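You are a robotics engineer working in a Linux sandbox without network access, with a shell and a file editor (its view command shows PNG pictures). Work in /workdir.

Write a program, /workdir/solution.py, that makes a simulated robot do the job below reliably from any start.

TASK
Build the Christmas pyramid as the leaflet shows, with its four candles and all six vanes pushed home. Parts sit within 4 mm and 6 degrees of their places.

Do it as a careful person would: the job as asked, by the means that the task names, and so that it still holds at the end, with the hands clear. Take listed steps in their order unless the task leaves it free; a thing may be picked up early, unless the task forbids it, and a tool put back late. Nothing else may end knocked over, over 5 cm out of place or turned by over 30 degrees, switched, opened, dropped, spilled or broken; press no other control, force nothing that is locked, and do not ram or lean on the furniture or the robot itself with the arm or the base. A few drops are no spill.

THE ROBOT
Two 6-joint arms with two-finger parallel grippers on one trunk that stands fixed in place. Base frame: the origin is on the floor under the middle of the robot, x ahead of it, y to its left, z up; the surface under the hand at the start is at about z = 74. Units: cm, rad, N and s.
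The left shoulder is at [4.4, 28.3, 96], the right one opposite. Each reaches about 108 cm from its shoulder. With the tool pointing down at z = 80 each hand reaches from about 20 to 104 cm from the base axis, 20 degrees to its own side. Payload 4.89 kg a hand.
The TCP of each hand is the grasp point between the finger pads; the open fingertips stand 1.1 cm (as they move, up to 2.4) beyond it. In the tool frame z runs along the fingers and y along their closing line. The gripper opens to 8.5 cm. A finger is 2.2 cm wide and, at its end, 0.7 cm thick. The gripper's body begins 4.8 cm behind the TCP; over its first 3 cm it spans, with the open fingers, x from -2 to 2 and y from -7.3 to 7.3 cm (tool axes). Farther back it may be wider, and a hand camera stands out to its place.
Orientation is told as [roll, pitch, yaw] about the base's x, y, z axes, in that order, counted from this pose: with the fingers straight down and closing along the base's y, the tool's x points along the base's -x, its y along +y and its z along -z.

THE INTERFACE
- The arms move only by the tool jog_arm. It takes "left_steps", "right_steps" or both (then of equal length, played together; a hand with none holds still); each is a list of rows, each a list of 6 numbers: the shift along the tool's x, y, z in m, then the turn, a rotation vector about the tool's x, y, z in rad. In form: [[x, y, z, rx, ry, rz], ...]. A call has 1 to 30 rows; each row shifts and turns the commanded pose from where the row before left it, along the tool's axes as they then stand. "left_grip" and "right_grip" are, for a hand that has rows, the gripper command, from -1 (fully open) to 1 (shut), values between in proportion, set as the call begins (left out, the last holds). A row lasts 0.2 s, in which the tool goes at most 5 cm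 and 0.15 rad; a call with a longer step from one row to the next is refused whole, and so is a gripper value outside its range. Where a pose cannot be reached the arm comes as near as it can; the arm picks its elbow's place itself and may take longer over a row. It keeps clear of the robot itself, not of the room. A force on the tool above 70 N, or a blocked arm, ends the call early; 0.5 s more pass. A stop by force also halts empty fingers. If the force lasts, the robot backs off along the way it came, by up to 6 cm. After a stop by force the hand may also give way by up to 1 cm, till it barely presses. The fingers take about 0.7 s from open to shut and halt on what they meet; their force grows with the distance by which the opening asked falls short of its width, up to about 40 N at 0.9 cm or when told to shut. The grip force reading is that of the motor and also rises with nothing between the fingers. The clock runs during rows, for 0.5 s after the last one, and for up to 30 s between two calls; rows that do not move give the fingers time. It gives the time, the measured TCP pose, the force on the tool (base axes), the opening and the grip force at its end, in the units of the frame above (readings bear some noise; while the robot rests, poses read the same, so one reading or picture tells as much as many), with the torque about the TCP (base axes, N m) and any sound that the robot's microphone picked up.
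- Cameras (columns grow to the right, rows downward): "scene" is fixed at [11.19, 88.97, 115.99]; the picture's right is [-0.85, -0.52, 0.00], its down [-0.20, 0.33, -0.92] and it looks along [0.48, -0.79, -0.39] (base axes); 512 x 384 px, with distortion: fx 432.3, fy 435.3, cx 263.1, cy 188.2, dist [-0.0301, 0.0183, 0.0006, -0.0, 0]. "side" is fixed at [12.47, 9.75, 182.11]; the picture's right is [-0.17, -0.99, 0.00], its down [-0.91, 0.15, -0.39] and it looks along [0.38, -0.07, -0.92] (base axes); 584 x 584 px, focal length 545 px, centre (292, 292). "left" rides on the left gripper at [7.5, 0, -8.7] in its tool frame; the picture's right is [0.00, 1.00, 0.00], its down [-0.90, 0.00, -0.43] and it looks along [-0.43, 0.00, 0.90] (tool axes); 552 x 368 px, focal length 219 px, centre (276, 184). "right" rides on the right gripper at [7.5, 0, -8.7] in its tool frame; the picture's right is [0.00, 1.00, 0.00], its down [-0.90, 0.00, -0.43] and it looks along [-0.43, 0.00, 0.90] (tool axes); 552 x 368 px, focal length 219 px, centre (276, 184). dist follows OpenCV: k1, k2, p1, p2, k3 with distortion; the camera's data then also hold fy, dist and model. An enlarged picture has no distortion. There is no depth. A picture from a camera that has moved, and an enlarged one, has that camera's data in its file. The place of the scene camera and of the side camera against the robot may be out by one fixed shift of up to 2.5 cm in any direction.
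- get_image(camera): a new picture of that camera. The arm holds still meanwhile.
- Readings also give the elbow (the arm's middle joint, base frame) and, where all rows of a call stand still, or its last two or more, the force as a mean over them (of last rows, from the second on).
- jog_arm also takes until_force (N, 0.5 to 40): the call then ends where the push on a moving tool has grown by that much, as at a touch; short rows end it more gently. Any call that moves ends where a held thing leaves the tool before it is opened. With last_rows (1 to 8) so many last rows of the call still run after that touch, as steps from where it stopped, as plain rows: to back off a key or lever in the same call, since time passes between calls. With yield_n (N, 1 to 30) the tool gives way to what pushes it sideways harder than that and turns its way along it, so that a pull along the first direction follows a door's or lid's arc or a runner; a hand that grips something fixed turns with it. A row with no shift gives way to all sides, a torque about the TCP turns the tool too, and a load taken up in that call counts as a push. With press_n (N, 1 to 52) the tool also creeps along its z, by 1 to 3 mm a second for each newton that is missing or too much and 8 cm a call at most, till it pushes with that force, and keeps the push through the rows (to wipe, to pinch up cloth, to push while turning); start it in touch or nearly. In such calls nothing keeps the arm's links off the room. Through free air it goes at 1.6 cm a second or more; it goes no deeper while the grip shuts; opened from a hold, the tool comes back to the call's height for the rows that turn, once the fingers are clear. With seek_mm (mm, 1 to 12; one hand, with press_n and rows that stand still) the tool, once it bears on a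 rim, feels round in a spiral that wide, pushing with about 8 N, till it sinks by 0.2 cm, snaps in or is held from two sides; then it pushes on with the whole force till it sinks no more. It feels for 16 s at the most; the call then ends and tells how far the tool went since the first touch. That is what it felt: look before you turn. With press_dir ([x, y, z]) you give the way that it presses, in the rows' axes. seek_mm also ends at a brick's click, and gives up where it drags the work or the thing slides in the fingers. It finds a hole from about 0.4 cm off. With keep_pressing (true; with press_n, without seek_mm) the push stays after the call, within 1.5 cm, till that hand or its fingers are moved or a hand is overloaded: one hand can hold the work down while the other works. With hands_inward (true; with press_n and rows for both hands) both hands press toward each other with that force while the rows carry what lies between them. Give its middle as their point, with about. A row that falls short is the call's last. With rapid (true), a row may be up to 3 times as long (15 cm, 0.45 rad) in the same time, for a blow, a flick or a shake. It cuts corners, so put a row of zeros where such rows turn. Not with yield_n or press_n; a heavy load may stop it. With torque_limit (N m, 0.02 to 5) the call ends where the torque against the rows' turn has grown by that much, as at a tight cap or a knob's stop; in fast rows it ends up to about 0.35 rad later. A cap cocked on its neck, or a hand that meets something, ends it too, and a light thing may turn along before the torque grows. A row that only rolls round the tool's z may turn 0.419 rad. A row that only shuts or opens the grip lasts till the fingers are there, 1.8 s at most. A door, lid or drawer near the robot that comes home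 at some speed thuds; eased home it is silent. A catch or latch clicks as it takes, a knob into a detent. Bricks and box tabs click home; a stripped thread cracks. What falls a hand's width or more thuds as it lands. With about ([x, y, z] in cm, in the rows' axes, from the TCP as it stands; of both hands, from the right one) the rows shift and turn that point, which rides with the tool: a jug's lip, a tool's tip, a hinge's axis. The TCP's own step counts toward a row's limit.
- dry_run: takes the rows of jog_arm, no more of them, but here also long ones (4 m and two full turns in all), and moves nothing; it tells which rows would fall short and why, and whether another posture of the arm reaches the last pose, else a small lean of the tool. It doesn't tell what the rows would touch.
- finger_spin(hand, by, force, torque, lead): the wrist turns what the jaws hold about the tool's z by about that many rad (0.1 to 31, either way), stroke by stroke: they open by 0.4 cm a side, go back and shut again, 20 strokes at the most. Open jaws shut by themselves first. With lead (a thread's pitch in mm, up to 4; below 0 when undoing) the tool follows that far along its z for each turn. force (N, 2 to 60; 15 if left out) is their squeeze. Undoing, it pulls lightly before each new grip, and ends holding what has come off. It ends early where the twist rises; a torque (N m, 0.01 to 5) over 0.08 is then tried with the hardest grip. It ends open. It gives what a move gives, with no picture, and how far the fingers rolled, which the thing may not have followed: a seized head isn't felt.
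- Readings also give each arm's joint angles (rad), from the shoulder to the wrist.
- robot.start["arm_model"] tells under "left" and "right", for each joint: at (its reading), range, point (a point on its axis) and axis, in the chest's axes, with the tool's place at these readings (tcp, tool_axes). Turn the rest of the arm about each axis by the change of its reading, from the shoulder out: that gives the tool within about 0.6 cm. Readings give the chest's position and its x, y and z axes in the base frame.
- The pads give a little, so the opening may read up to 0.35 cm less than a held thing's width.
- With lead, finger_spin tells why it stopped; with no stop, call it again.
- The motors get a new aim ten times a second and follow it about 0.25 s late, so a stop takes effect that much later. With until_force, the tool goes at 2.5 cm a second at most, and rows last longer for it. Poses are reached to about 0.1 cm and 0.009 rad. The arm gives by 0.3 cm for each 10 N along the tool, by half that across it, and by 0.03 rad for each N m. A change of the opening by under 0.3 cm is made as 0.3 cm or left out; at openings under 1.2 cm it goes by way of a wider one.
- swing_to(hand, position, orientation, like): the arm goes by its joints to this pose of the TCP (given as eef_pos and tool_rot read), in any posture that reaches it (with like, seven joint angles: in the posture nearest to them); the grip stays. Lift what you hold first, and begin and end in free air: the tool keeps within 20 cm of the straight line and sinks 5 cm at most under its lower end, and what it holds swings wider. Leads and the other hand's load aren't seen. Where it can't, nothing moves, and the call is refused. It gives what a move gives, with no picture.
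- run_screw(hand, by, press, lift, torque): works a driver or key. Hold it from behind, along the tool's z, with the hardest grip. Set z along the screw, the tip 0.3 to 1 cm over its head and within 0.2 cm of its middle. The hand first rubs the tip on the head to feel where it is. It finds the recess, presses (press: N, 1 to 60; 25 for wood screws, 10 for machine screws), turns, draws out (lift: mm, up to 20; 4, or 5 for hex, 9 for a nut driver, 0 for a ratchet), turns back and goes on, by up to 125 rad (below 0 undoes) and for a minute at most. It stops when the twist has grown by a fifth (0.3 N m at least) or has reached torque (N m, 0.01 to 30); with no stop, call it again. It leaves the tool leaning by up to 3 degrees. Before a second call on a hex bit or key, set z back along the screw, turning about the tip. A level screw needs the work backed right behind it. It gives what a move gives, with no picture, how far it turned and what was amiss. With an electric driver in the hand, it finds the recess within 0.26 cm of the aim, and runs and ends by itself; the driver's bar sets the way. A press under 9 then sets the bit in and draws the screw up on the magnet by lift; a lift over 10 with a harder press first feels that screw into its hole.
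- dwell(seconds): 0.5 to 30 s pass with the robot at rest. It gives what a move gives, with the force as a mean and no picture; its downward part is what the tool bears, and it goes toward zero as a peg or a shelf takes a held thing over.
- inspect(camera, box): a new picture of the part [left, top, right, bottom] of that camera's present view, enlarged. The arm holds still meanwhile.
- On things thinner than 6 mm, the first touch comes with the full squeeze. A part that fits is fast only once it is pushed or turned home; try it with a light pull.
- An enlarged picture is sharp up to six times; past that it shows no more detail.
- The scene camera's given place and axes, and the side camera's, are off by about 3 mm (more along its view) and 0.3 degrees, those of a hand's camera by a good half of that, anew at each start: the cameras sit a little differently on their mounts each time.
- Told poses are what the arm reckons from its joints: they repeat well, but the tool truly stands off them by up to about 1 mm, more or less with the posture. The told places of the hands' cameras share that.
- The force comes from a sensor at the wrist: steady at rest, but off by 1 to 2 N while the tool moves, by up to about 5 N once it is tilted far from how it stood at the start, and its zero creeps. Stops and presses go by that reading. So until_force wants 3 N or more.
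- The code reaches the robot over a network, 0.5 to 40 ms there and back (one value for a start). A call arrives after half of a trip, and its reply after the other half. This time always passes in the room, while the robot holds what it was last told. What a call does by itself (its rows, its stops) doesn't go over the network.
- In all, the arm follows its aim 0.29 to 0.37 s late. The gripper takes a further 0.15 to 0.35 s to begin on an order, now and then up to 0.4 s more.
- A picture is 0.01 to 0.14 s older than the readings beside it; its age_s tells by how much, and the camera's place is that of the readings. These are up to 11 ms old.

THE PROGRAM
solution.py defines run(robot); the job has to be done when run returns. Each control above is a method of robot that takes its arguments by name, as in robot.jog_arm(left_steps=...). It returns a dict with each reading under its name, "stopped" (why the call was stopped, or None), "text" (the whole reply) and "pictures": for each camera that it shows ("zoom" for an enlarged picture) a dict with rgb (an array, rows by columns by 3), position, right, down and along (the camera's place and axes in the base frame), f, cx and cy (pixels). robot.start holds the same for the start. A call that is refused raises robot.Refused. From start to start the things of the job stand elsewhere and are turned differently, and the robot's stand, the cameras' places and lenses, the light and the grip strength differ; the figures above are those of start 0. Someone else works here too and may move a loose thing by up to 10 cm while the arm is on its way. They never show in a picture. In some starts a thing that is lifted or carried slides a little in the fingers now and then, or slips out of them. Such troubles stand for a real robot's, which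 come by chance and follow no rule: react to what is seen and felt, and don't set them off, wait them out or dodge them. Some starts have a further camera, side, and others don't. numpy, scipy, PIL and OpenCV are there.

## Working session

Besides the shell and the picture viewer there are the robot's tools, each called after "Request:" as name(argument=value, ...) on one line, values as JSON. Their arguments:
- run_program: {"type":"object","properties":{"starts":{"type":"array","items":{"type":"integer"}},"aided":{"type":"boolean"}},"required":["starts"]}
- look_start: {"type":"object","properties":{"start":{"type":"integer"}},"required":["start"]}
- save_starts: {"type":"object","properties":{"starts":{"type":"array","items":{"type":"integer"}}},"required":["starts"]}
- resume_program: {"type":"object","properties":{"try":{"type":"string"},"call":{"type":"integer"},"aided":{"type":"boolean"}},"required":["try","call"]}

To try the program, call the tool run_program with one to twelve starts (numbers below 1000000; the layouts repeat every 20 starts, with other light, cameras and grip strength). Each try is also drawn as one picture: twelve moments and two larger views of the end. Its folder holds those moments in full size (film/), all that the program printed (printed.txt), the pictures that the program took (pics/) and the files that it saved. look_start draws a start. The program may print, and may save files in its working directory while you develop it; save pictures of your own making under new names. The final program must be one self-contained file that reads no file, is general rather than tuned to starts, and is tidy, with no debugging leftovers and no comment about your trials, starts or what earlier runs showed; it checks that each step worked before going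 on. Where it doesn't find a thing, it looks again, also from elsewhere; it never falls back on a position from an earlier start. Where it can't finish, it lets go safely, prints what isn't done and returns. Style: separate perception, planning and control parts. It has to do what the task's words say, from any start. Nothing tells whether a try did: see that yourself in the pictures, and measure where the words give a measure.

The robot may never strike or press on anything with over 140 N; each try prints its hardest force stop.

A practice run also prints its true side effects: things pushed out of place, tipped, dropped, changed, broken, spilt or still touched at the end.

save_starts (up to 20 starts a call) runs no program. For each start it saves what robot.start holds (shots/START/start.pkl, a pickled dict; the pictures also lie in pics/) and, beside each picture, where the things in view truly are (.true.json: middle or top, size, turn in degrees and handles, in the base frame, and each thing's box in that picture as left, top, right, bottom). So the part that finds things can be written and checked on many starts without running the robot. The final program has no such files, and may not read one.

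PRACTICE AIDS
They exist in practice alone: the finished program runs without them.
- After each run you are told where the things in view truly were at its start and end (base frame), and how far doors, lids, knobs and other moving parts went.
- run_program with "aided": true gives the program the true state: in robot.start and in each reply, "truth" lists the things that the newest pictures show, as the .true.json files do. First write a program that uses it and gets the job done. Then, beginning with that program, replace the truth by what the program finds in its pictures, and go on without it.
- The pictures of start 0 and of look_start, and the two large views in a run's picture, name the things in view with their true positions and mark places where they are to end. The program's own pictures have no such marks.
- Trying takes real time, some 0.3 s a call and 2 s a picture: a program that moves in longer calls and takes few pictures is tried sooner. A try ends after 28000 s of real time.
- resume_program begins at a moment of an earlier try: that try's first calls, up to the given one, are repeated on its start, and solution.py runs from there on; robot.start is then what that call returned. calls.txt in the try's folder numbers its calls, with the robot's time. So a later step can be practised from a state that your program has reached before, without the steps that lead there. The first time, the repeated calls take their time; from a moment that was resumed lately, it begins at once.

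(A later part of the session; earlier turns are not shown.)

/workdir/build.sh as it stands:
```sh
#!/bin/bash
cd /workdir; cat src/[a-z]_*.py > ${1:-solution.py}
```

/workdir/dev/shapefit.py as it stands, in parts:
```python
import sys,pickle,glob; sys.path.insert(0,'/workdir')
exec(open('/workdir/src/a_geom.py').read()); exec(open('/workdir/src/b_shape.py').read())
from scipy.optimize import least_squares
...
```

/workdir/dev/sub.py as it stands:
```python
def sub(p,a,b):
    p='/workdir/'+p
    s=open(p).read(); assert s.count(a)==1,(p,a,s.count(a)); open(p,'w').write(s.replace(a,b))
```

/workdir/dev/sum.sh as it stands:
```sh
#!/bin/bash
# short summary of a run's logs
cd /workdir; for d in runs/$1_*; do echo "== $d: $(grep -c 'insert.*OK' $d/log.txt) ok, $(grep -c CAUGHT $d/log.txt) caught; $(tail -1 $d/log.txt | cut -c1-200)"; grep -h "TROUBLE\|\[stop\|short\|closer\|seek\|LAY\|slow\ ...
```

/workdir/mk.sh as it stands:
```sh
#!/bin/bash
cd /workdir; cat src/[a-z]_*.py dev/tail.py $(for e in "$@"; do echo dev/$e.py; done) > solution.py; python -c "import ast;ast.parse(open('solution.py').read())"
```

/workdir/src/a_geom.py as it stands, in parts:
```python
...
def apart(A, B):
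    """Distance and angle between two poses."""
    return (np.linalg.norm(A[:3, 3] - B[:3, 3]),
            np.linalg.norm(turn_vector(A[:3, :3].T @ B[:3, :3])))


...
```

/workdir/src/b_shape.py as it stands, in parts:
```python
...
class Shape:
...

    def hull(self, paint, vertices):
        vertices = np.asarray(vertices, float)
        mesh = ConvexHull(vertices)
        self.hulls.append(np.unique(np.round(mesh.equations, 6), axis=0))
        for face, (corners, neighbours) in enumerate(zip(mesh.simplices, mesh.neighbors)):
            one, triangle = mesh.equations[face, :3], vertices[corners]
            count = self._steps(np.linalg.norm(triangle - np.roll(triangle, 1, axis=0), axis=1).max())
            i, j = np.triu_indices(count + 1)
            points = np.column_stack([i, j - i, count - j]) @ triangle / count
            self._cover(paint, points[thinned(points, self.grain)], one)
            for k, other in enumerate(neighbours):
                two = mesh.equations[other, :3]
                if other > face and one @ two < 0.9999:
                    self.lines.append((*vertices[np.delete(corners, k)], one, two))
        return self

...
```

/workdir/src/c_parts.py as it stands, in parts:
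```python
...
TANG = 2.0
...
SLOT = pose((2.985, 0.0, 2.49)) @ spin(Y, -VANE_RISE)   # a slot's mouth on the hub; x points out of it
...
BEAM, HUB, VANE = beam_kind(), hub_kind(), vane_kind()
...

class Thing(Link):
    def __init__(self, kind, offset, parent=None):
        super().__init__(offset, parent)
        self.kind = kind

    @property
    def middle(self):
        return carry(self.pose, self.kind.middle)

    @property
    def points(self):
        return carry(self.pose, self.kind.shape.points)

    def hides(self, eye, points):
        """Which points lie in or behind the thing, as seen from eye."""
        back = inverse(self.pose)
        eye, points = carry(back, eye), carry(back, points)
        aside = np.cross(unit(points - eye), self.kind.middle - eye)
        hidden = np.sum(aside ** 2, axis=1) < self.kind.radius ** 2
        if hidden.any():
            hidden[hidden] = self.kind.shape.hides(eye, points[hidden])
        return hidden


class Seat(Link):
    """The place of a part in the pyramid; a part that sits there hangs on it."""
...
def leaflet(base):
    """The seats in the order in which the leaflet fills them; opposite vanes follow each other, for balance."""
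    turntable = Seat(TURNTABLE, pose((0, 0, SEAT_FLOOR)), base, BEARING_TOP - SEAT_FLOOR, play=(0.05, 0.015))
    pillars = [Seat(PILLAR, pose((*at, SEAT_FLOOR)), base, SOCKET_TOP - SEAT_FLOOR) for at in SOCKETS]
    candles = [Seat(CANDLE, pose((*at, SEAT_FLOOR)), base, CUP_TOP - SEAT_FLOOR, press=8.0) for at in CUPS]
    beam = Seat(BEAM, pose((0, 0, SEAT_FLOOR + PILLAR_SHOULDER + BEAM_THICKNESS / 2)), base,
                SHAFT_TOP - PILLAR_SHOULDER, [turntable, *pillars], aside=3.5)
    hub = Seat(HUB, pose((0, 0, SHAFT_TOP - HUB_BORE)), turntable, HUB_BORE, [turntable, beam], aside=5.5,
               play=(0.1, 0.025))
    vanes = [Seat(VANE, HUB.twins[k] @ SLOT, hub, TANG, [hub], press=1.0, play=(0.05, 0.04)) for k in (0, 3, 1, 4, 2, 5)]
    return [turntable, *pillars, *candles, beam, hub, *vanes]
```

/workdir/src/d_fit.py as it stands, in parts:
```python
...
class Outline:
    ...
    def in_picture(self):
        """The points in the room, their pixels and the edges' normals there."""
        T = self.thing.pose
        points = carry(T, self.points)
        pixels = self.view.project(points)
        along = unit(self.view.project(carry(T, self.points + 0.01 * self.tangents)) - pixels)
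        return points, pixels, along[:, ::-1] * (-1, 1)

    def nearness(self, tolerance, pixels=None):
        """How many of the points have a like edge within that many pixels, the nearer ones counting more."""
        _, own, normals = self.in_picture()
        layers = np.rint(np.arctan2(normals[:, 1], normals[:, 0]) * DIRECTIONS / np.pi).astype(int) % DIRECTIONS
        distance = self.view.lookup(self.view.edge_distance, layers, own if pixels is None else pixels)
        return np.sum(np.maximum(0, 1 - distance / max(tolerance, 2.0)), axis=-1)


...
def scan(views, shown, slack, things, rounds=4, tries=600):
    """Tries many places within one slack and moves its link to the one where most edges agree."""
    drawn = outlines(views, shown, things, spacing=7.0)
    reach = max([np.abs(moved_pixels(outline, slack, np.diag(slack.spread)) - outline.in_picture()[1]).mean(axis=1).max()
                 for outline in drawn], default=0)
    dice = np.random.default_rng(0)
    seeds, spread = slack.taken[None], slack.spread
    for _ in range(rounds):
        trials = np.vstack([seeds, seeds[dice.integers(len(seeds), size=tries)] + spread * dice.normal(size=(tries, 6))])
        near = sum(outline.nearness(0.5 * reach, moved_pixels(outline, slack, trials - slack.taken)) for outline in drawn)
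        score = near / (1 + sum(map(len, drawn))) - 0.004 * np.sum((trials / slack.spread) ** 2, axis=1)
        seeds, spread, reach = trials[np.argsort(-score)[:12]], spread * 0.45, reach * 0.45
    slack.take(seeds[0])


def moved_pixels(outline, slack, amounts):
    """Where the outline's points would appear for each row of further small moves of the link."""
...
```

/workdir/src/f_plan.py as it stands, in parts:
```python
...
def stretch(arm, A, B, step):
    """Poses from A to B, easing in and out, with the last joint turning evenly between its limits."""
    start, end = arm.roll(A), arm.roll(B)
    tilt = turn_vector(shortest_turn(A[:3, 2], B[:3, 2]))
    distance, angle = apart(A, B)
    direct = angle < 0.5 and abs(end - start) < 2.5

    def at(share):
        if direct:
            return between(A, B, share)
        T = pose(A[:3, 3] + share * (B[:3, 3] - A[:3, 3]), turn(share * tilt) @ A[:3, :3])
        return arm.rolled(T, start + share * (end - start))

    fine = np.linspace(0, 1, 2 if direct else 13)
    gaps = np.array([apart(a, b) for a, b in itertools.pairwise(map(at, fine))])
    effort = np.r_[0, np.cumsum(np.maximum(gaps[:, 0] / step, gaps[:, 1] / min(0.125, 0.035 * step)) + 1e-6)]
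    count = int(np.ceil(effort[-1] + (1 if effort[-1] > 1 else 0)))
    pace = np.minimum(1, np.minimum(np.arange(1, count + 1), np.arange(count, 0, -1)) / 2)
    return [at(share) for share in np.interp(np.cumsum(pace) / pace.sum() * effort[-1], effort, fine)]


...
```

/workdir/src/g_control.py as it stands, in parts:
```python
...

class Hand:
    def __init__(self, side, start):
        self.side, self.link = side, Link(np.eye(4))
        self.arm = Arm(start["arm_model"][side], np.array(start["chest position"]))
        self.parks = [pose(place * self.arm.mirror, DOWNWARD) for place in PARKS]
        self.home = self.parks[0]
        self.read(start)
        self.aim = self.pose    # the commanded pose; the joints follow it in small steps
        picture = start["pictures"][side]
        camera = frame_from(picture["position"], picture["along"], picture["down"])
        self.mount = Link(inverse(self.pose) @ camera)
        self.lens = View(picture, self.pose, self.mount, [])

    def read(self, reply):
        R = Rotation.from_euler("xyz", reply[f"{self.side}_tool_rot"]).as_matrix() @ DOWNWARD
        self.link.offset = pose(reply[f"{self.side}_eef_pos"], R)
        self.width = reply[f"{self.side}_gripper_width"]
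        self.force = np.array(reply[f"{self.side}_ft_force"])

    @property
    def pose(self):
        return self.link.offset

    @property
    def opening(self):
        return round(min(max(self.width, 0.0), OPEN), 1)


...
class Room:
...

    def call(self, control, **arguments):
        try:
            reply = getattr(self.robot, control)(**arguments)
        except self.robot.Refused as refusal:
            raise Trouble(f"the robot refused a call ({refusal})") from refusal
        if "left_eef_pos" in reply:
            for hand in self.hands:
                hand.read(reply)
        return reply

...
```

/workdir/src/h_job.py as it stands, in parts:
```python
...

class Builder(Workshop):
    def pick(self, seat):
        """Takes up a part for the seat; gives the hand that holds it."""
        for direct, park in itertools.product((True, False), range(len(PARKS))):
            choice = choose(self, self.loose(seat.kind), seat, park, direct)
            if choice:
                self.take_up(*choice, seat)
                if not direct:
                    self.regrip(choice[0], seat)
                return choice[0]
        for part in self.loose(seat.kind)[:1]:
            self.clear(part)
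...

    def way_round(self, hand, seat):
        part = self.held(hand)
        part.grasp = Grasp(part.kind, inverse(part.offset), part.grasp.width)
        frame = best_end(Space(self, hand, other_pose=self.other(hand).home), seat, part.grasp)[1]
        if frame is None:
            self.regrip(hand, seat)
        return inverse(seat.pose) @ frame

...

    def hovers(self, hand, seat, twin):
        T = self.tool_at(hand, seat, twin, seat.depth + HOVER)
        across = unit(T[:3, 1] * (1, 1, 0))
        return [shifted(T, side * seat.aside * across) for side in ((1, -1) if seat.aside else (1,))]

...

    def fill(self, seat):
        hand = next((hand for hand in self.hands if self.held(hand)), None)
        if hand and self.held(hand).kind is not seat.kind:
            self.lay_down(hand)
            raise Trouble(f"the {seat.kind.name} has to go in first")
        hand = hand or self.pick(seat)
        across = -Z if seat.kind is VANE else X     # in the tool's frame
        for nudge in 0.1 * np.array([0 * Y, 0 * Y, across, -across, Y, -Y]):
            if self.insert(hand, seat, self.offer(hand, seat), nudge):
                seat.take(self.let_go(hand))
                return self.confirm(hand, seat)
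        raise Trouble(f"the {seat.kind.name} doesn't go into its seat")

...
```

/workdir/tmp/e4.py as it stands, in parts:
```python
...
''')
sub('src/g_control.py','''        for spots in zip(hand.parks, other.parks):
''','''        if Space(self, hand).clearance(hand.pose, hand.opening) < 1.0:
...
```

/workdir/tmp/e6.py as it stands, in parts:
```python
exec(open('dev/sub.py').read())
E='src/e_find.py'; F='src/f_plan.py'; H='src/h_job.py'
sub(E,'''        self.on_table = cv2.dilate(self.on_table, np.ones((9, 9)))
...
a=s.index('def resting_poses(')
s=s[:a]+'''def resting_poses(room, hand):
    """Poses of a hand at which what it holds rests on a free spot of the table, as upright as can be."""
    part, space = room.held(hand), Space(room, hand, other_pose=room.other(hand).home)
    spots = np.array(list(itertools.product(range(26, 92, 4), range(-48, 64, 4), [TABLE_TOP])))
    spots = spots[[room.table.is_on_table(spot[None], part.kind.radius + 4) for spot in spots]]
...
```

```bash
cd /workdir; grep -h "drawn\|TROUBLE\|EXC\|stop\|insert" runs/033_start8/log.txt | cut -c1-190
```

```text
[391 680s]   drawn [('sink', 0.12, 3.99), 0.4, 0.9]
[410 718s]   insert vane OK [0. 0. 0.]  2.37(-0.13,-0.04):0.0 1.48(-0.06,-0.04):0.2 1.10:0.1 0.44 0.01:-0.1 -0.06:1.0
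[428 752s]   drawn [('sink', 0.06, 3.39), 0.9, 1.0]
[451 788s]   insert vane OK [0. 0. 0.]  2.30(-0.02,-0.04):0.0 1.51(0.03,-0.01):0.1 1.03:-0.3 0.35 -0.01:-0.1 -0.10:0.2 -0.20:-0.1 -0.30:1.0 -0.43:2.1
[470 826s]   drawn [('sink', 0.02, 1.51), 0.4, 0.8]
[491 862s]   insert vane OK [0. 0. 0.]  2.42(0.17,-0.01):0.0 1.60(0.09,-0.05):0.3 1.14:0.0 0.48 0.09:-0.0 -0.05:0.1 -0.13:0.4 -0.31:1.5
[509 894s]   drawn [('sink', 0.12, 3.15), 0.9, 0.8]
[532 933s]   insert vane OK [0. 0. 0.]  2.44(-0.02,-0.00):0.0 1.58(-0.05,0.05):0.2 1.19:0.3 0.54 0.05:0.0 -0.04:0.1 -0.17:0.6 -0.29:1.3
[551 970s]   drawn [('sink', 0.01, 0.8), 0.7, 0.8]
[575 1010s]   insert vane OK [0. 0. 0.]  2.39(-0.01,0.05):0.0 1.58(-0.02,0.08):-0.3 1.12:-0.4 0.48 0.13:-0.5 -0.05:-0.2 -0.13:0.1 -0.28:0.8 -0.44:1.1
```

```bash
cd /workdir; ./mk.sh full
```

```text
(no output)
```

Request:
run_program(starts=[12,10,16,17,18,19])

```text
start 12: the program ran to its end; ended at 1065 s after 593 calls; force stops 0; side effects: none; picture: runs/034_start12/film.png
truly, at the start (base frame, cm): pyramid base middle [64.2, 4.2, 75.7], turned -165.0 degrees; pyramid turntable middle [83.2, 44.1, 82.1], turned -160.0 degrees; turned pillar middle [72.0, 33.2, 81.3], turned 171.0 degrees; turned pillar middle [71.0, 26.8, 81.3], turned 171.0 degrees; thin candle middle [60.9, 47.1, 78.3], turned 171.0 degrees; thin candle middle [60.0, 40.9, 78.3], turned 171.0 degrees; thin candle middle [59.1, 34.8, 78.3], turned 171.0 degrees; thin candle middle [58.1, 28.7, 78.3], turned 171.0 degrees; cross beam middle [55.7, 57.5, 74.6], turned 173.0 degrees; rotor hub middle [83.1, -32.8, 76.7], turned -164.0 degrees; rotor vane middle [59.1, -17.8, 78.0], turned 90.0 degrees; rotor vane middle [66.3, -17.8, 78.0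], turned 90.0 degrees; rotor vane middle [73.5, -17.8, 78.0], turned 90.0 degrees; rotor vane middle [59.0, -29.8, 78.0], turned -90.0 degrees; rotor vane middle [66.2, -29.8, 78.0], turned -90.0 degrees; rotor vane middle [73.4, -29.8, 78.0], turned -90.0 degrees
truly, at the end (base frame, cm): pyramid base middle [64.2, 4.2, 75.7], turned -165.0 degrees; pyramid turntable middle [64.2, 4.2, 84.2], turned 174.0 degrees; turned pillar middle [71.5, 6.1, 82.5], turned 146.0 degrees; turned pillar middle [57.0, 2.3, 82.5], turned 124.0 degrees; thin candle middle [68.3, 12.3, 79.5], turned 83.0 degrees; thin candle middle [71.8, -0.8, 79.5], turned -108.0 degrees; thin candle middle [56.7, 9.2, 79.5], turned 91.0 degrees; thin candle middle [60.2, -4.0, 79.5], turned 148.0 degrees; cross beam middle [64.2, 4.2, 88.1], turned -165.0 degrees; rotor hub middle [64.2, 4.2, 92.9], turned -134.0 degrees; rotor vane middle [57.8, 5.9, 93.7], turned 165.0 degrees; rotor vane middle [70.6, 2.6, 93.7], turned -14.0 degrees; rotor vane middle [59.5, -0.4, 93.7], turned -136.0 degrees; rotor vane middle [68.8, 8.9, 93.7], turned 46.0 degrees; rotor vane middle [62.4, 10.5, 93.7], turned 106.0 degrees; rotor vane middle [66.0, -2.1, 93.7], turned -74.0 degrees
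The pyramid is built.

start 10: the program ran to its end; ended at 1123 s after 605 calls; force stops 0; side effects: none; picture: runs/034_start10/film.png
truly, at the start (base frame, cm): pyramid base middle [64.6, 5.5, 75.7], turned -77.0 degrees; pyramid turntable middle [79.5, 55.2, 82.1], turned -7.0 degrees; turned pillar middle [76.6, 35.6, 81.3], turned -177.0 degrees; turned pillar middle [76.9, 29.1, 81.3], turned -177.0 degrees; thin candle middle [63.1, 47.0, 78.3], turned -177.0 degrees; thin candle middle [63.3, 40.8, 78.3], turned -177.0 degrees; thin candle middle [63.6, 34.6, 78.3], turned -177.0 degrees; thin candle middle [63.9, 28.4, 78.3], turned -177.0 degrees; cross beam middle [51.5, 38.7, 74.6], turned -58.0 degrees; rotor hub middle [50.8, -17.2, 77.5], turned -122.0 degrees; rotor vane middle [60.0, -17.4, 78.0], turned 79.0 degrees; rotor vane middle [67.0, -18.8, 78.0], turned 79.0 degrees; rotor vane middle [74.1, -20.2, 78.0], turned 79.0 degrees; rotor vane middle [57.6, -29.1, 78.0], turned -101.0 degrees; rotor vane middle [64.7, -30.5, 78.0], turned -101.0 degrees; rotor vane middle [71.7, -32.0, 78.0], turned -101.0 degrees
truly, at the end (base frame, cm): pyramid base middle [64.7, 5.5, 75.7], turned -77.0 degrees; pyramid turntable middle [64.7, 5.5, 84.2], turned -46.0 degrees; turned pillar middle [66.3, -1.8, 82.5], turned -114.0 degrees; turned pillar middle [63.0, 12.8, 82.5], turned 177.0 degrees; thin candle middle [72.7, 1.1, 79.5], turned -136.0 degrees; thin candle middle [59.4, -1.9, 79.5], turned 159.0 degrees; thin candle middle [70.0, 12.8, 79.5], turned 150.0 degrees; thin candle middle [56.8, 9.8, 79.5], turned 143.0 degrees; cross beam middle [64.7, 5.5, 88.1], turned -77.0 degrees; rotor hub middle [64.7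, 5.5, 92.9], turned -115.0 degrees; rotor vane middle [58.1, 5.0, 93.7], turned -176.0 degrees; rotor vane middle [68.6, 0.2, 93.8], turned -53.0 degrees; rotor vane middle [67.5, 11.5, 93.6], turned 65.0 degrees; rotor vane middle [61.0, 10.9, 93.6], turned 124.0 degrees; rotor vane middle [71.3, 6.1, 93.7], turned 5.0 degrees; rotor vane middle [61.8, -0.4, 93.8], turned -117.0 degrees
The pyramid is built.

start 16: the program ran to its end; ended at 1046 s after 589 calls; force stops 0; side effects: none; picture: runs/034_start16/film.png
truly, at the start (base frame, cm): pyramid base middle [50.3, 6.6, 75.7], turned -172.0 degrees; pyramid turntable middle [62.6, 53.2, 82.1], turned -139.0 degrees; turned pillar middle [68.0, 32.8, 81.3], turned -174.0 degrees; turned pillar middle [68.7, 26.3, 81.3], turned -174.0 degrees; thin candle middle [53.7, 43.2, 78.3], turned -174.0 degrees; thin candle middle [54.4, 37.1, 78.3], turned -174.0 degrees; thin candle middle [55.1, 30.9, 78.3], turned -174.0 degrees; thin candle middle [55.8, 24.7, 78.3], turned -174.0 degrees; cross beam middle [42.0, 40.9, 74.6], turned 94.0 degrees; rotor hub middle [45.7, -21.2, 77.5], turned 169.0 degrees; rotor vane middle [53.9, -16.6, 78.0], turned 80.0 degrees; rotor vane middle [61.0, -17.9, 78.0], turned 79.0 degrees; rotor vane middle [68.1, -19.2, 78.0], turned 80.0 degrees; rotor vane middle [51.7, -28.4, 78.0], turned -100.0 degrees; rotor vane middle [58.8, -29.7, 78.0], turned -100.0 degrees; rotor vane middle [65.9, -31.0, 78.0], turned -100.0 degrees
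truly, at the end (base frame, cm): pyramid base middle [50.3, 6.6, 75.7], turned -172.0 degrees; pyramid turntable middle [50.3, 6.6, 84.2], turned 174.0 degrees; turned pillar middle [57.8, 7.6, 82.5], turned 166.0 degrees; turned pillar middle [42.9, 5.5, 82.5], turned -158.0 degrees; thin candle middle [55.4, 14.1, 79.5], turned 86.0 degrees; thin candle middle [57.2, 0.7, 79.5], turned -165.0 degrees; thin candle middle [43.5, 12.4, 79.5], turned 150.0 degrees; thin candle middle [45.3, -1.0, 79.5], turned 150.0 degrees; cross beam middle [50.3, 6.6, 88.1], turned 8.0 degrees; rotor hub middle [50.3, 6.6, 92.9], turned -167.0 degrees; rotor vane middle [56.8, 8.1, 93.7], turned 14.0 degrees; rotor vane middle [52.2, 12.9, 93.7], turned 73.0 degrees; rotor vane middle [54.9, 1.8, 93.7], turned -46.0 degrees; rotor vane middle [43.9, 5.1, 93.7], turned -168.0 degrees; rotor vane middle [48.4, 0.3, 93.7], turned -107.0 degrees; rotor vane middle [45.8, 11.3, 93.7], turned 134.0 degrees
The pyramid is built.

start 17: the program ran to its end; ended at 1096 s after 614 calls; force stops 0; side effects: none; picture: runs/034_start17/film.png
truly, at the start (base frame, cm): pyramid base middle [44.5, 4.7, 75.7], turned -91.0 degrees; pyramid turntable middle [39.8, 55.2, 82.4], turned 10.0 degrees; turned pillar middle [53.5, 28.5, 81.3], turned 180.0 degrees; turned pillar middle [53.5, 22.0, 81.3], turned 180.0 degrees; thin candle middle [40.5, 40.5, 78.3], turned 180.0 degrees; thin candle middle [40.5, 34.3, 78.3], turned 180.0 degrees; thin candle middle [40.5, 28.1, 78.3], turned 180.0 degrees; thin candle middle [40.5, 21.9, 78.3], turned 180.0 degrees; cross beam middle [31.0, 31.1, 74.6], turned -98.0 degrees; rotor hub middle [37.2, -25.2, 77.5], turned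 155.0 degrees; rotor vane middle [46.2, -22.8, 78.0], turned 65.0 degrees; rotor vane middle [52.8, -25.9, 78.0], turned 65.0 degrees; rotor vane middle [59.3, -28.9, 78.0], turned 65.0 degrees; rotor vane middle [41.2, -33.7, 78.0], turned -115.0 degrees; rotor vane middle [47.7, -36.7, 78.0], turned -115.0 degrees; rotor vane middle [54.3, -39.8, 78.0], turned -115.0 degrees
truly, at the end (base frame, cm): pyramid base middle [44.5, 4.7, 75.7], turned -91.0 degrees; pyramid turntable middle [44.5, 4.7, 84.2], turned -56.0 degrees; turned pillar middle [44.4, -2.8, 82.5], turned -114.0 degrees; turned pillar middle [44.5, 12.2, 82.5], turned 167.0 degrees; thin candle middle [51.2, -1.4, 79.5], turned 152.0 degrees; thin candle middle [37.6, -1.2, 79.5], turned -180.0 degrees; thin candle middle [51.4, 10.7, 79.5], turned 135.0 degrees; thin candle middle [37.8, 10.8, 79.5], turned -137.0 degrees; cross beam middle [44.4, 4.7, 88.1], turned -90.0 degrees; rotor hub middle [44.5, 4.7, 92.9], turned -159.0 degrees; rotor vane middle [45.5, 11.2, 93.7], turned 81.0 degrees; rotor vane middle [49.6, 0.5, 93.7], turned -39.0 degrees; rotor vane middle [50.6, 7.1, 93.7], turned 21.0 degrees; rotor vane middle [43.4, -1.8, 93.7], turned -99.0 degrees; rotor vane middle [39.4, 8.9, 93.7], turned 140.0 degrees; rotor vane middle [38.3, 2.3, 93.7], turned -159.0 degrees
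The pyramid is built.

start 18: the program ran to its end; ended at 1105 s after 617 calls; force stops 0; side effects: none; picture: runs/034_start18/film.png
truly, at the start (base frame, cm): pyramid base middle [45.8, 2.6, 75.7], turned 80.0 degrees; pyramid turntable middle [46.4, 51.1, 82.1], turned 162.0 degrees; turned pillar middle [45.8, 30.5, 81.3], turned -176.0 degrees; turned pillar middle [46.2, 24.0, 81.3], turned -176.0 degrees; thin candle middle [32.0, 41.6, 78.3], turned -176.0 degrees; thin candle middle [32.4, 35.4, 78.3], turned -176.0 degrees; thin candle middle [32.8, 29.2, 78.3], turned -176.0 degrees; thin candle middle [33.2, 23.0, 78.3], turned -176.0 degrees; cross beam middle [24.0, 33.3, 74.6], turned 104.0 degrees; rotor hub middle [25.2, -28.6, 77.5], turned -170.0 degrees; rotor vane middle [31.2, -21.4, 78.0], turned 100.0 degrees; rotor vane middle [38.3, -20.1, 78.0], turned 100.0 degrees; rotor vane middle [45.4, -18.8, 78.0], turned 100.0 degrees; rotor vane middle [33.4, -33.2, 78.0], turned -80.0 degrees; rotor vane middle [40.5, -31.9, 78.0], turned -80.0 degrees; rotor vane middle [47.6, -30.6, 78.0], turned -80.0 degrees
truly, at the end (base frame, cm): pyramid base middle [45.8, 2.6, 75.7], turned 80.0 degrees; pyramid turntable middle [45.8, 2.6, 84.2], turned 83.0 degrees; turned pillar middle [47.2, 10.0, 82.5], turned 104.0 degrees; turned pillar middle [44.5, -4.8, 82.5], turned -89.0 degrees; thin candle middle [40.2, 9.7, 79.5], turned 10.0 degrees; thin candle middle [53.6, 7.2, 79.5], turned -145.0 degrees; thin candle middle [38.1, -2.1, 79.5], turned -147.0 degrees; thin candle middle [51.4, -4.6, 79.5], turned 168.0 degrees; cross beam middle [45.8, 2.6, 88.1], turned 80.0 degrees; rotor hub middle [45.8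, 2.6, 92.9], turned -163.0 degrees; rotor vane middle [52.1, 4.5, 93.7], turned 17.0 degrees; rotor vane middle [44.3, -3.8, 93.7], turned -103.0 degrees; rotor vane middle [47.4, 9.0, 93.7], turned 76.0 degrees; rotor vane middle [39.5, 0.6, 93.7], turned -163.0 degrees; rotor vane middle [41.1, 7.1, 93.7], turned 136.0 degrees; rotor vane middle [50.6, -1.9, 93.7], turned -43.0 degrees
The pyramid is built.

start 19: the program ran to its end; ended at 1086 s after 577 calls; force stops 0; side effects: none; picture: runs/034_start19/film.png
truly, at the start (base frame, cm): pyramid base middle [49.0, 4.2, 75.7], turned -89.0 degrees; pyramid turntable middle [75.7, 43.1, 82.1], turned 115.0 degrees; turned pillar middle [66.6, 28.2, 81.3], turned 177.0 degrees; turned pillar middle [66.3, 21.7, 81.3], turned 177.0 degrees; thin candle middle [54.3, 40.8, 78.3], turned 177.0 degrees; thin candle middle [53.9, 34.6, 78.3], turned 177.0 degrees; thin candle middle [53.6, 28.5, 78.3], turned 177.0 degrees; thin candle middle [53.3, 22.3, 78.3], turned 177.0 degrees; cross beam middle [39.3, 31.8, 74.6], turned -104.0 degrees; rotor hub middle [37.4, -19.6, 77.5], turned 159.0 degrees; rotor vane middle [46.2, -16.6, 78.0], turned 69.0 degrees; rotor vane middle [53.0, -19.2, 78.0], turned 69.0 degrees; rotor vane middle [59.7, -21.8, 78.0], turned 69.0 degrees; rotor vane middle [41.9, -27.8, 78.0], turned -111.0 degrees; rotor vane middle [48.6, -30.4, 78.0], turned -111.0 degrees; rotor vane middle [55.3, -33.0, 78.0], turned -111.0 degrees
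truly, at the end (base frame, cm): pyramid base middle [49.1, 4.2, 75.7], turned -89.0 degrees; pyramid turntable middle [49.1, 4.2, 84.2], turned 69.0 degrees; turned pillar middle [49.2, -3.3, 82.5], turned 121.0 degrees; turned pillar middle [49.0, 11.7, 82.5], turned 165.0 degrees; thin candle middle [56.0, -1.7, 79.5], turned -17.0 degrees; thin candle middle [42.4, -1.9, 79.5], turned 139.0 degrees; thin candle middle [55.8, 10.3, 79.5], turned 127.0 degrees; thin candle middle [42.2, 10.1, 79.5], turned 134.0 degrees; cross beam middle [49.1, 4.2, 88.1], turned 91.0 degrees; rotor hub middle [49.1, 4.2, 92.9], turned 177.0 degrees; rotor vane middle [42.5, 4.5, 93.7], turned 177.0 degrees; rotor vane middle [55.7, 4.0, 93.7], turned -2.0 degrees; rotor vane middle [45.4, -1.3, 93.7], turned -125.0 degrees; rotor vane middle [52.2, -1.6, 93.7], turned -62.0 degrees; rotor vane middle [46.1, 10.1, 93.7], turned 117.0 degrees; rotor vane middle [52.6, 9.8, 93.7], turned 57.0 degrees
The pyramid is built.
```

```bash
cd /workdir; dev/sum.sh 034 170 12 | grep -v "\[short\] left \[.* 0\.[56]"; grep -h drawn runs/034*/log.txt | cut -d' ' -f5- | tr '\n' ' ' | sed "s/drawn//g; s/'sink', //g"
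```

```text
== runs/034_start10: 15 ok, 1 caught; [605 1123s] END cpu 101.0 real 1267.94
[25 42s]   closer vane [ 74.  -20.3  77.9] 1
[108 210s]   [seek] [ 0.09  0.12 -1.54] ["left joints allow a turn about the tool's z of: [4.712, -1.222]", 'the left tool went since the first touch: [0.09, 0.16, -0.21]
[238 467s]   [short] left [ 0.858  0.118 -0.754] [ 0.2 -0.3  0.4] time: 467.1 | left_eef_pos: [72.41, 0.94, 84.76] | left_tool_rot: [-0.005, 0.042, 1.002] | left_ft_force
== runs/034_start12: 15 ok, 1 caught; [593 1065s] END cpu 102.93 real 1231.59
[25 44s]   closer vane [ 73.2 -17.9  78. ] 1
== runs/034_start16: 15 ok, 0 caught; [589 1046s] END cpu 98.95 real 1203.39
== runs/034_start17: 15 ok, 2 caught; [614 1096s] END cpu 109.14 real 1256.85
[25 46s]   closer pillar [53.3 22.  81.4] 1
[464 819s]   [slow route] 2.7 None
== runs/034_start18: 15 ok, 3 caught; [617 1105s] END cpu 106.48 real 1286.54
== runs/034_start19: 15 ok, 0 caught; [577 1086s] END cpu 125.55 real 1241.08
[25 49s]   closer candle [52.9 22.4 78.1] 1
[147 287s]   [stop] stopped in row 5 (left hand): it sank and bears again, or is held from two sides; the commanded pose is now the measured one
[147 287s]   [seek] [-0.03 -0.02 -1.16] ["left joints allow a turn about the tool's z of: [3.142, -2.793]", 'the left tool went since the first touch: [0.0, -0.05, -1.15]
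[172 330s]   [stop] stopped in row 5 (left hand): it sank and bears again, or is held from two sides; the commanded pose is now the measured one
[172 330s]   [seek] [-0.02 -0.03 -1.19] ["left joints allow a turn about the tool's z of: [2.618, -3.491]", 'the left tool went since the first touch: [0.02, -0.03, -1.14
[576 1064s]   closer candle [55.6 10.3 79.5] 1
 [(0.02, 2.69), 0.5, 0.5]  [(0.09, 3.86), 0.7, 0.5]  [(0.05, 3.26), 0.5, 0.7]  [(0.1, 4.19), 0.1, 0.1]  [(0.06, 3.79), 0.1, 0.4]  [(0.22, 3.54), 0.8, 0.7]  [(-0.03, 3.76), 0.6, 1.0]  [(-0.0, 1.95), 0.9, 0.7]  [(0.03, 3.13), 0.7, 1.0]  [(0.05, 1.74), 0.3, 0.5]  [(-0.02, 3.23), 0.1, 0.5]  [(0.01, 1.74), 0.1, 0.2]  [(0.02, 1.55), 0.7, 1.7]  [(0.02, 4.18), 0.0, 0.0]  [(0.01, 2.03), 0.7, 0.6]  [(-0.01, 3.49), 0.0, 0.4]  [(0.04, 2.87), 0.6, 0.5]  [(0.04, 2.93), 0.6, 0.7]  [(-0.02, 2.23), 0.1, 0.6]  [(0.13, -0.83), 0.4, 0.4]  [(0.03, 1.55), 1.0, 1.0]  [(-0.04, 1.01), 0.5, 0.5]  [(0.1, 4.01), -0.1, 0.4]  [(-0.05, 1.43), 0.5, 0.4]  [(-0.0, 1.18), 0.6, 0.7]  [(-0.03, 2.12), 0.6, 1.0]  [(-0.01, 1.54), 0.4, 0.5]  [(0.09, 3.67), -0.1, 0.8]  [(0.11, 4.56), 0.3, 0.9]  [(0.01, 0.73), 0.9, 0.9]  [(-0.02, 0.94), 0.3, 0.9]  [(-0.03, 0.84), 0.5, 0.5]  [(0.1, 1.56), 0.2, 0.6]  [(0.18, 4.02), 0.5, 0.7]  [(0.01, 0.81), 0.4, 1.1]  [(0.22, 2.96), 0.5, 1.3] 
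```

```bash
cd /workdir; ls runs | tail -8; grep -h "^\[238 " runs/034_start10/log.txt | cut -c1-1100; grep -B3 -A3 "^\[238 " runs/034_start10/log.txt | cut -c1-200; grep -h "CAUGHT" runs/034*/log.txt | cut -c1-200; grep -h -A1 "seek" runs/034_start19/log.txt | grep insert | cut -c1-200
```

```text
032_start8
033_start8
034_start10
034_start12
034_start16
034_start17
034_start18
034_start19
[238 467s]   [short] left [ 0.858  0.118 -0.754] [ 0.2 -0.3  0.4] time: 467.1 | left_eef_pos: [72.41, 0.94, 84.76] | left_tool_rot: [-0.005, 0.042, 1.002] | left_ft_force: [-0.3, -0.6, 0.3] | left_wrist_torque: [0.08, -0.04, -0.02] | left_gripper_width: 1.4 | left_gripper_force: 23.4 | left_joint angles: [0.368, 0.819, 0.0, 1.173, 1.988, 1.529, 1.368] | left_elbow: [34.7, 30.22, 125.01] | right_eef_pos: [61.28, -12.72, 87.65] | right_tool_rot: [0.002, -0.564, 1.744] | right_ft_force: [2.0, 0.0, -0.1] | right_wrist_torque: [0.04, 0.33, 0.11] | right_gripper_width: 8.53 | right_gripper_force: 0.0 | right_joint angles: [0.054, 0.452, 0.0, 1.824, 2.197, 1.011, -1.712] | right_elbow: [24.5, -40.33, 134.21] | left joints allow a turn about the tool's z of: [4.363, -1.571] | chest position: [0.01, 0.0, 95.98] | chest axes: [[1.0, 0.0, 0.0], [0.0, 1.0, 0.0], [0.0, 0.0, 1.0]]
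[222 396s]   fit candle 2 0.99 [ 0.21 -0.2  -1.55] [-1.5 -1.5  2.4]
[230 415s]   fit candle 1 0.95 [-0.2   0.01  0.53] [ 0.  -2.8 -0. ]
[230 415s]   fit base 1 0.8 [-0.06  0.07 -0.07] [ 0. -0.  0.]
[238 467s]   [short] left [ 0.858  0.118 -0.754] [ 0.2 -0.3  0.4] time: 467.1 | left_eef_pos: [72.41, 0.94, 84.76] | left_tool_rot: [-0.005, 0.042, 1.002] | left_ft_force: [-0.3, -0.6, 0.3] | left_wri
[242 472s]   meas candle sup 0.55 0.98 seat [ 0.03 -0.08 -0.04] [ 0.  0. -0.] part [ 0.15 -0.   -0.4 ] [0.4 2.3 0.1] 
[258 498s]   insert candle OK [0. 0. 0.]  1.83(0.03,0.01):0.0 0.91(0.03,0.01):-0.0 0.49:-0.0 0.48 0.09:0.5 0.04:2.2 0.04:4.9 0.04:8.9
[262 502s]   meas candle sup 0.63 0.99 seat [-0.02  0.01 -0.03] [-0.1 -0.  -0. ] part [0.02 0.02 0.05] [ 0.2  0.1 -3.6] SEATED
[405 760s]   insert vane CAUGHT [0. 0. 0.]  2.36(-0.03,-0.08):0.0 1.60(-0.02,-0.07):1.2 1.31! 3.28
[439 786s]   insert vane CAUGHT [0. 0. 0.]  2.34(-0.03,-0.06):0.0 1.57(-0.06,-0.03):1.2 1.19:2.6 3.15
[561 1002s]   insert vane CAUGHT [0. 0. 0.]  2.42(0.06,-0.12):0.0 1.57(0.08,-0.05):1.1 1.36! 3.27
[573 1020s]   insert vane CAUGHT [0. 0. 0.]  2.40(0.03,-0.07):0.0 1.63(0.05,-0.04):0.5 1.33! 3.30
[471 842s]   insert vane CAUGHT [0. 0. 0.]  2.40(0.03,-0.13):0.0 1.54(0.02,0.01):0.1 1.43! 3.25
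[483 862s]   insert vane CAUGHT [0. 0. 0.]  2.43(0.02,-0.05):0.0 1.59(0.03,-0.05):0.2 1.28! 3.34
[537 951s]   insert vane CAUGHT [0. 0. 0.]  2.38(-0.05,-0.10):0.0 1.62(-0.03,0.04)! 3.23
[147 287s]   insert candle OK [0. 0. 0.]  1.75(-0.08,0.08):0.0 1.21(-0.01,0.01):6.0
[172 330s]   insert candle OK [0. 0. 0.]  1.74(-0.07,0.07):0.0 1.14(-0.07,-0.00):4.2
```

View /workdir/runs/034_start18/film.png

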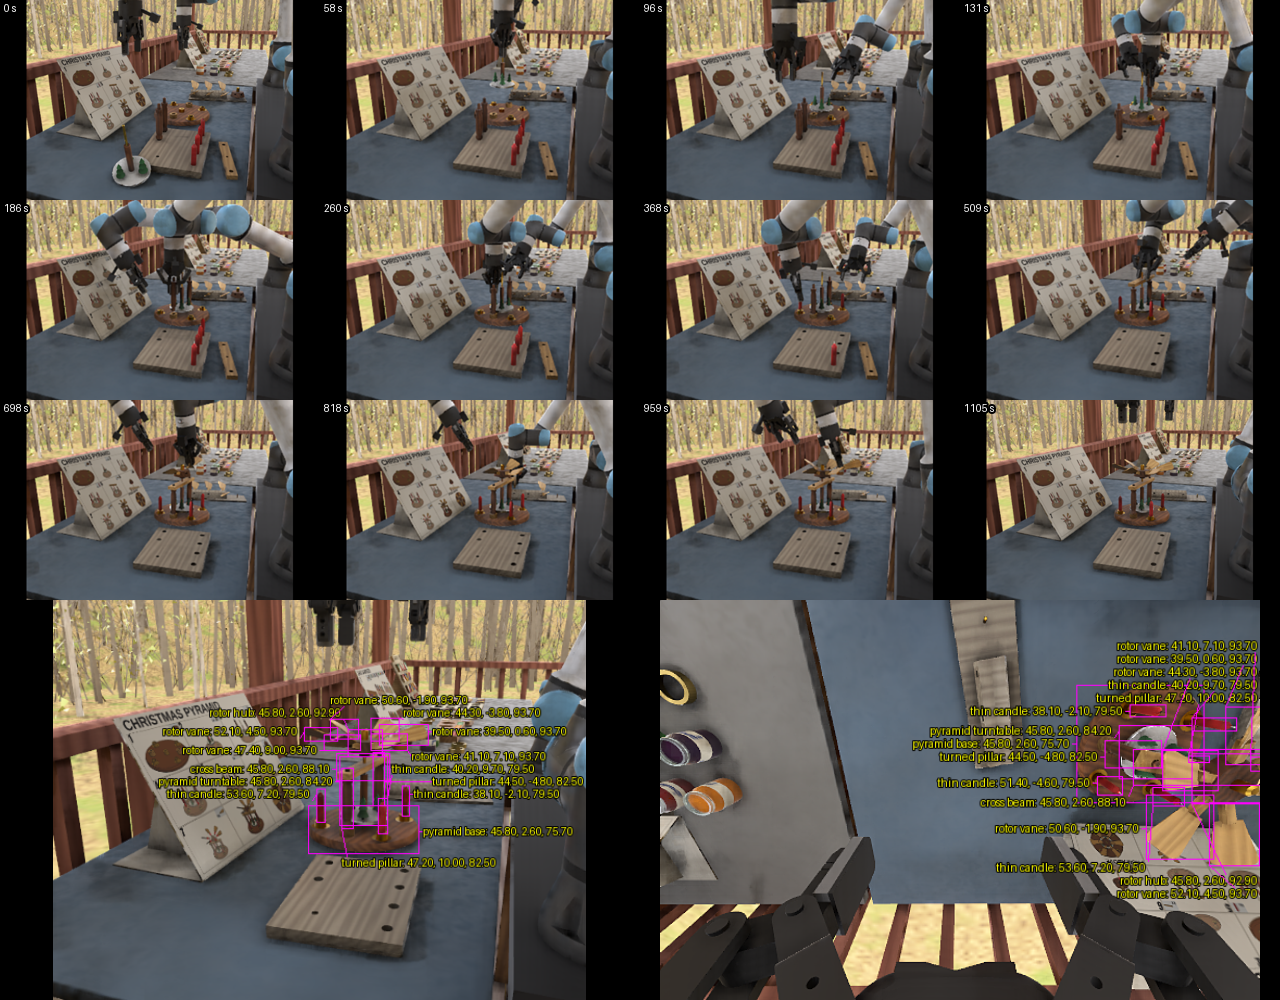

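```bash
cd /workdir; awk 'length>120 {print FILENAME": "FNR": "length}' src/*; ./build.sh tmp/final.py; python - <<'E'
import ast,re,collections
s=open('/workdir/tmp/final.py').read(); t=ast.parse(s)
words=collections.Counter(re.findall(r'[A-Za-z_]\w*',s))
names=set()
for n in ast.walk(t):
    if isinstance(n,(ast.FunctionDef,ast.ClassDef)): names.add(n.name)
    if isinstance(n,ast.Name) and isinstance(n.ctx,ast.Store): names.add(n.id)
    if isinstance(n,ast.Attribute) and isinstance(n.ctx,ast.Store): names.add(n.attr)
    if isinstance(n,ast.arg): names.add(n.arg)
print([n for n in sorted(names) if words[n]<2])
for f in ast.walk(t):
    if isinstance(f,ast.FunctionDef):
        used={n.id for n in ast.walk(f) if isinstance(n,ast.Name) and isinstance(n.ctx,ast.Load)}
        un=[a.arg for a in f.args.args if a.arg not in used and a.arg!='self']+[n.id for n in ast.walk(f) if isinstance(n,ast.Name) and isinstance(n.ctx,ast.Store) and n.id not in used and n.id!='_']
        if un: print(f.name,un)
print([ (f.name) for f in ast.walk(t) if isinstance(f,(ast.FunctionDef,ast.ClassDef)) and not ast.get_docstring(f) and f.end_lineno-f.lineno>7 and f.name!='__init__'])
E
python -m pyflakes tmp/final.py 2>&1 | head; python --version
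```

```text
src/c_parts.py: 267: 121
src/d_fit.py: 176: 121
src/d_fit.py: 181: 121
src/d_fit.py: 182: 122
['__len__', 'run']
stretch ['distance']
['base_kind', 'Thing', 'Hand', 'Builder', 'hull', 'call', 'fill']
python3.13: No module named pyflakes
Python 3.13.15
```

```bash
cd /workdir; python - <<'E'
exec(open('dev/sub.py').read())
sub('src/c_parts.py',"""    vanes = [Seat(VANE, HUB.twins[k] @ SLOT, hub, TANG, [hub], press=1.0, play=(0.05, 0.04)) for k in (0, 3, 1, 4, 2, 5)]
""","""    vanes = [Seat(VANE, HUB.twins[k] @ SLOT, hub, TANG, [hub], press=1.0, play=(0.05, 0.04))
             for k in (0, 3, 1, 4, 2, 5)]
""")
sub('src/d_fit.py',"""    reach = max([np.abs(moved_pixels(outline, slack, np.diag(slack.spread)) - outline.in_picture()[1]).mean(axis=1).max()
                 for outline in drawn], default=0)
""","""    swings = [moved_pixels(outline, slack, np.diag(slack.spread)) - outline.in_picture()[1] for outline in drawn]
    reach = max([np.abs(swing).mean(axis=1).max() for swing in swings], default=0)
""")
sub('src/d_fit.py',"""        trials = np.vstack([seeds, seeds[dice.integers(len(seeds), size=tries)] + spread * dice.normal(size=(tries, 6))])
        near = sum(outline.nearness(0.5 * reach, moved_pixels(outline, slack, trials - slack.taken)) for outline in drawn)
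        score = near / (1 + sum(map(len, drawn))) - 0.004 * np.sum((trials / slack.spread) ** 2, axis=1)
        seeds, spread, reach = trials[np.argsort(-score)[:12]], spread * 0.45, reach * 0.45
""","""        moves = np.vstack([seeds, seeds[dice.integers(len(seeds), size=tries)] + spread * dice.normal(size=(tries, 6))])
        near = sum(outline.nearness(0.5 * reach, moved_pixels(outline, slack, moves - slack.taken))
                   for outline in drawn)
        score = near / (1 + sum(map(len, drawn))) - 0.004 * np.sum((moves / slack.spread) ** 2, axis=1)
        seeds, spread, reach = moves[np.argsort(-score)[:12]], spread * 0.45, reach * 0.45
""")
sub('src/f_plan.py',"""    distance, angle = apart(A, B)
    direct = angle < 0.5 and abs(end - start) < 2.5
""","""    direct = apart(A, B)[1] < 0.5 and abs(end - start) < 2.5
""")
sub('src/b_shape.py',"""    def hull(self, paint, vertices):
""","""    def hull(self, paint, vertices):
        \"\"\"Adds the convex solid that those points span.\"\"\"
""")
sub('src/c_parts.py',"""class Thing(Link):
    def""","""class Thing(Link):
    \"\"\"A thing of some kind, where it is believed to be.\"\"\"

    def""")
sub('src/g_control.py',"""class Hand:
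    def""","""class Hand:
    \"\"\"An arm with its gripper and its camera, as last read.\"\"\"

    def""")
sub('src/g_control.py',"""    def call(self, control, **arguments):
""","""    def call(self, control, **arguments):
        \"\"\"Calls one of the robot's controls and takes in its readings.\"\"\"
""")
sub('src/h_job.py',"""class Builder(Workshop):
    def""","""class Builder(Workshop):
    \"\"\"Takes up the parts one by one, seats them and checks them.\"\"\"

    def""")
sub('src/h_job.py',"""    def fill(self, seat):
""","""    def fill(self, seat):
        \"\"\"Gets a part into the seat; each time that it catches, it is measured anew and aimed a little otherwise.\"\"\"
""")
sub('src/h_job.py',"""    def way_round(self, hand, seat):
""","""    def way_round(self, hand, seat):
        \"\"\"Which of its likenesses the held part is to take in the seat, as it now sits in the fingers.\"\"\"
""")
sub('src/h_job.py',"""    def hovers(self, hand, seat, twin):
""","""    def hovers(self, hand, seat, twin):
        \"\"\"The hand's poses for measuring its part against the seat.\"\"\"
""")
E
awk 'length>120 {print FILENAME": "FNR": "length}' src/*; ./mk.sh full drops
```

```text
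(no output)
```

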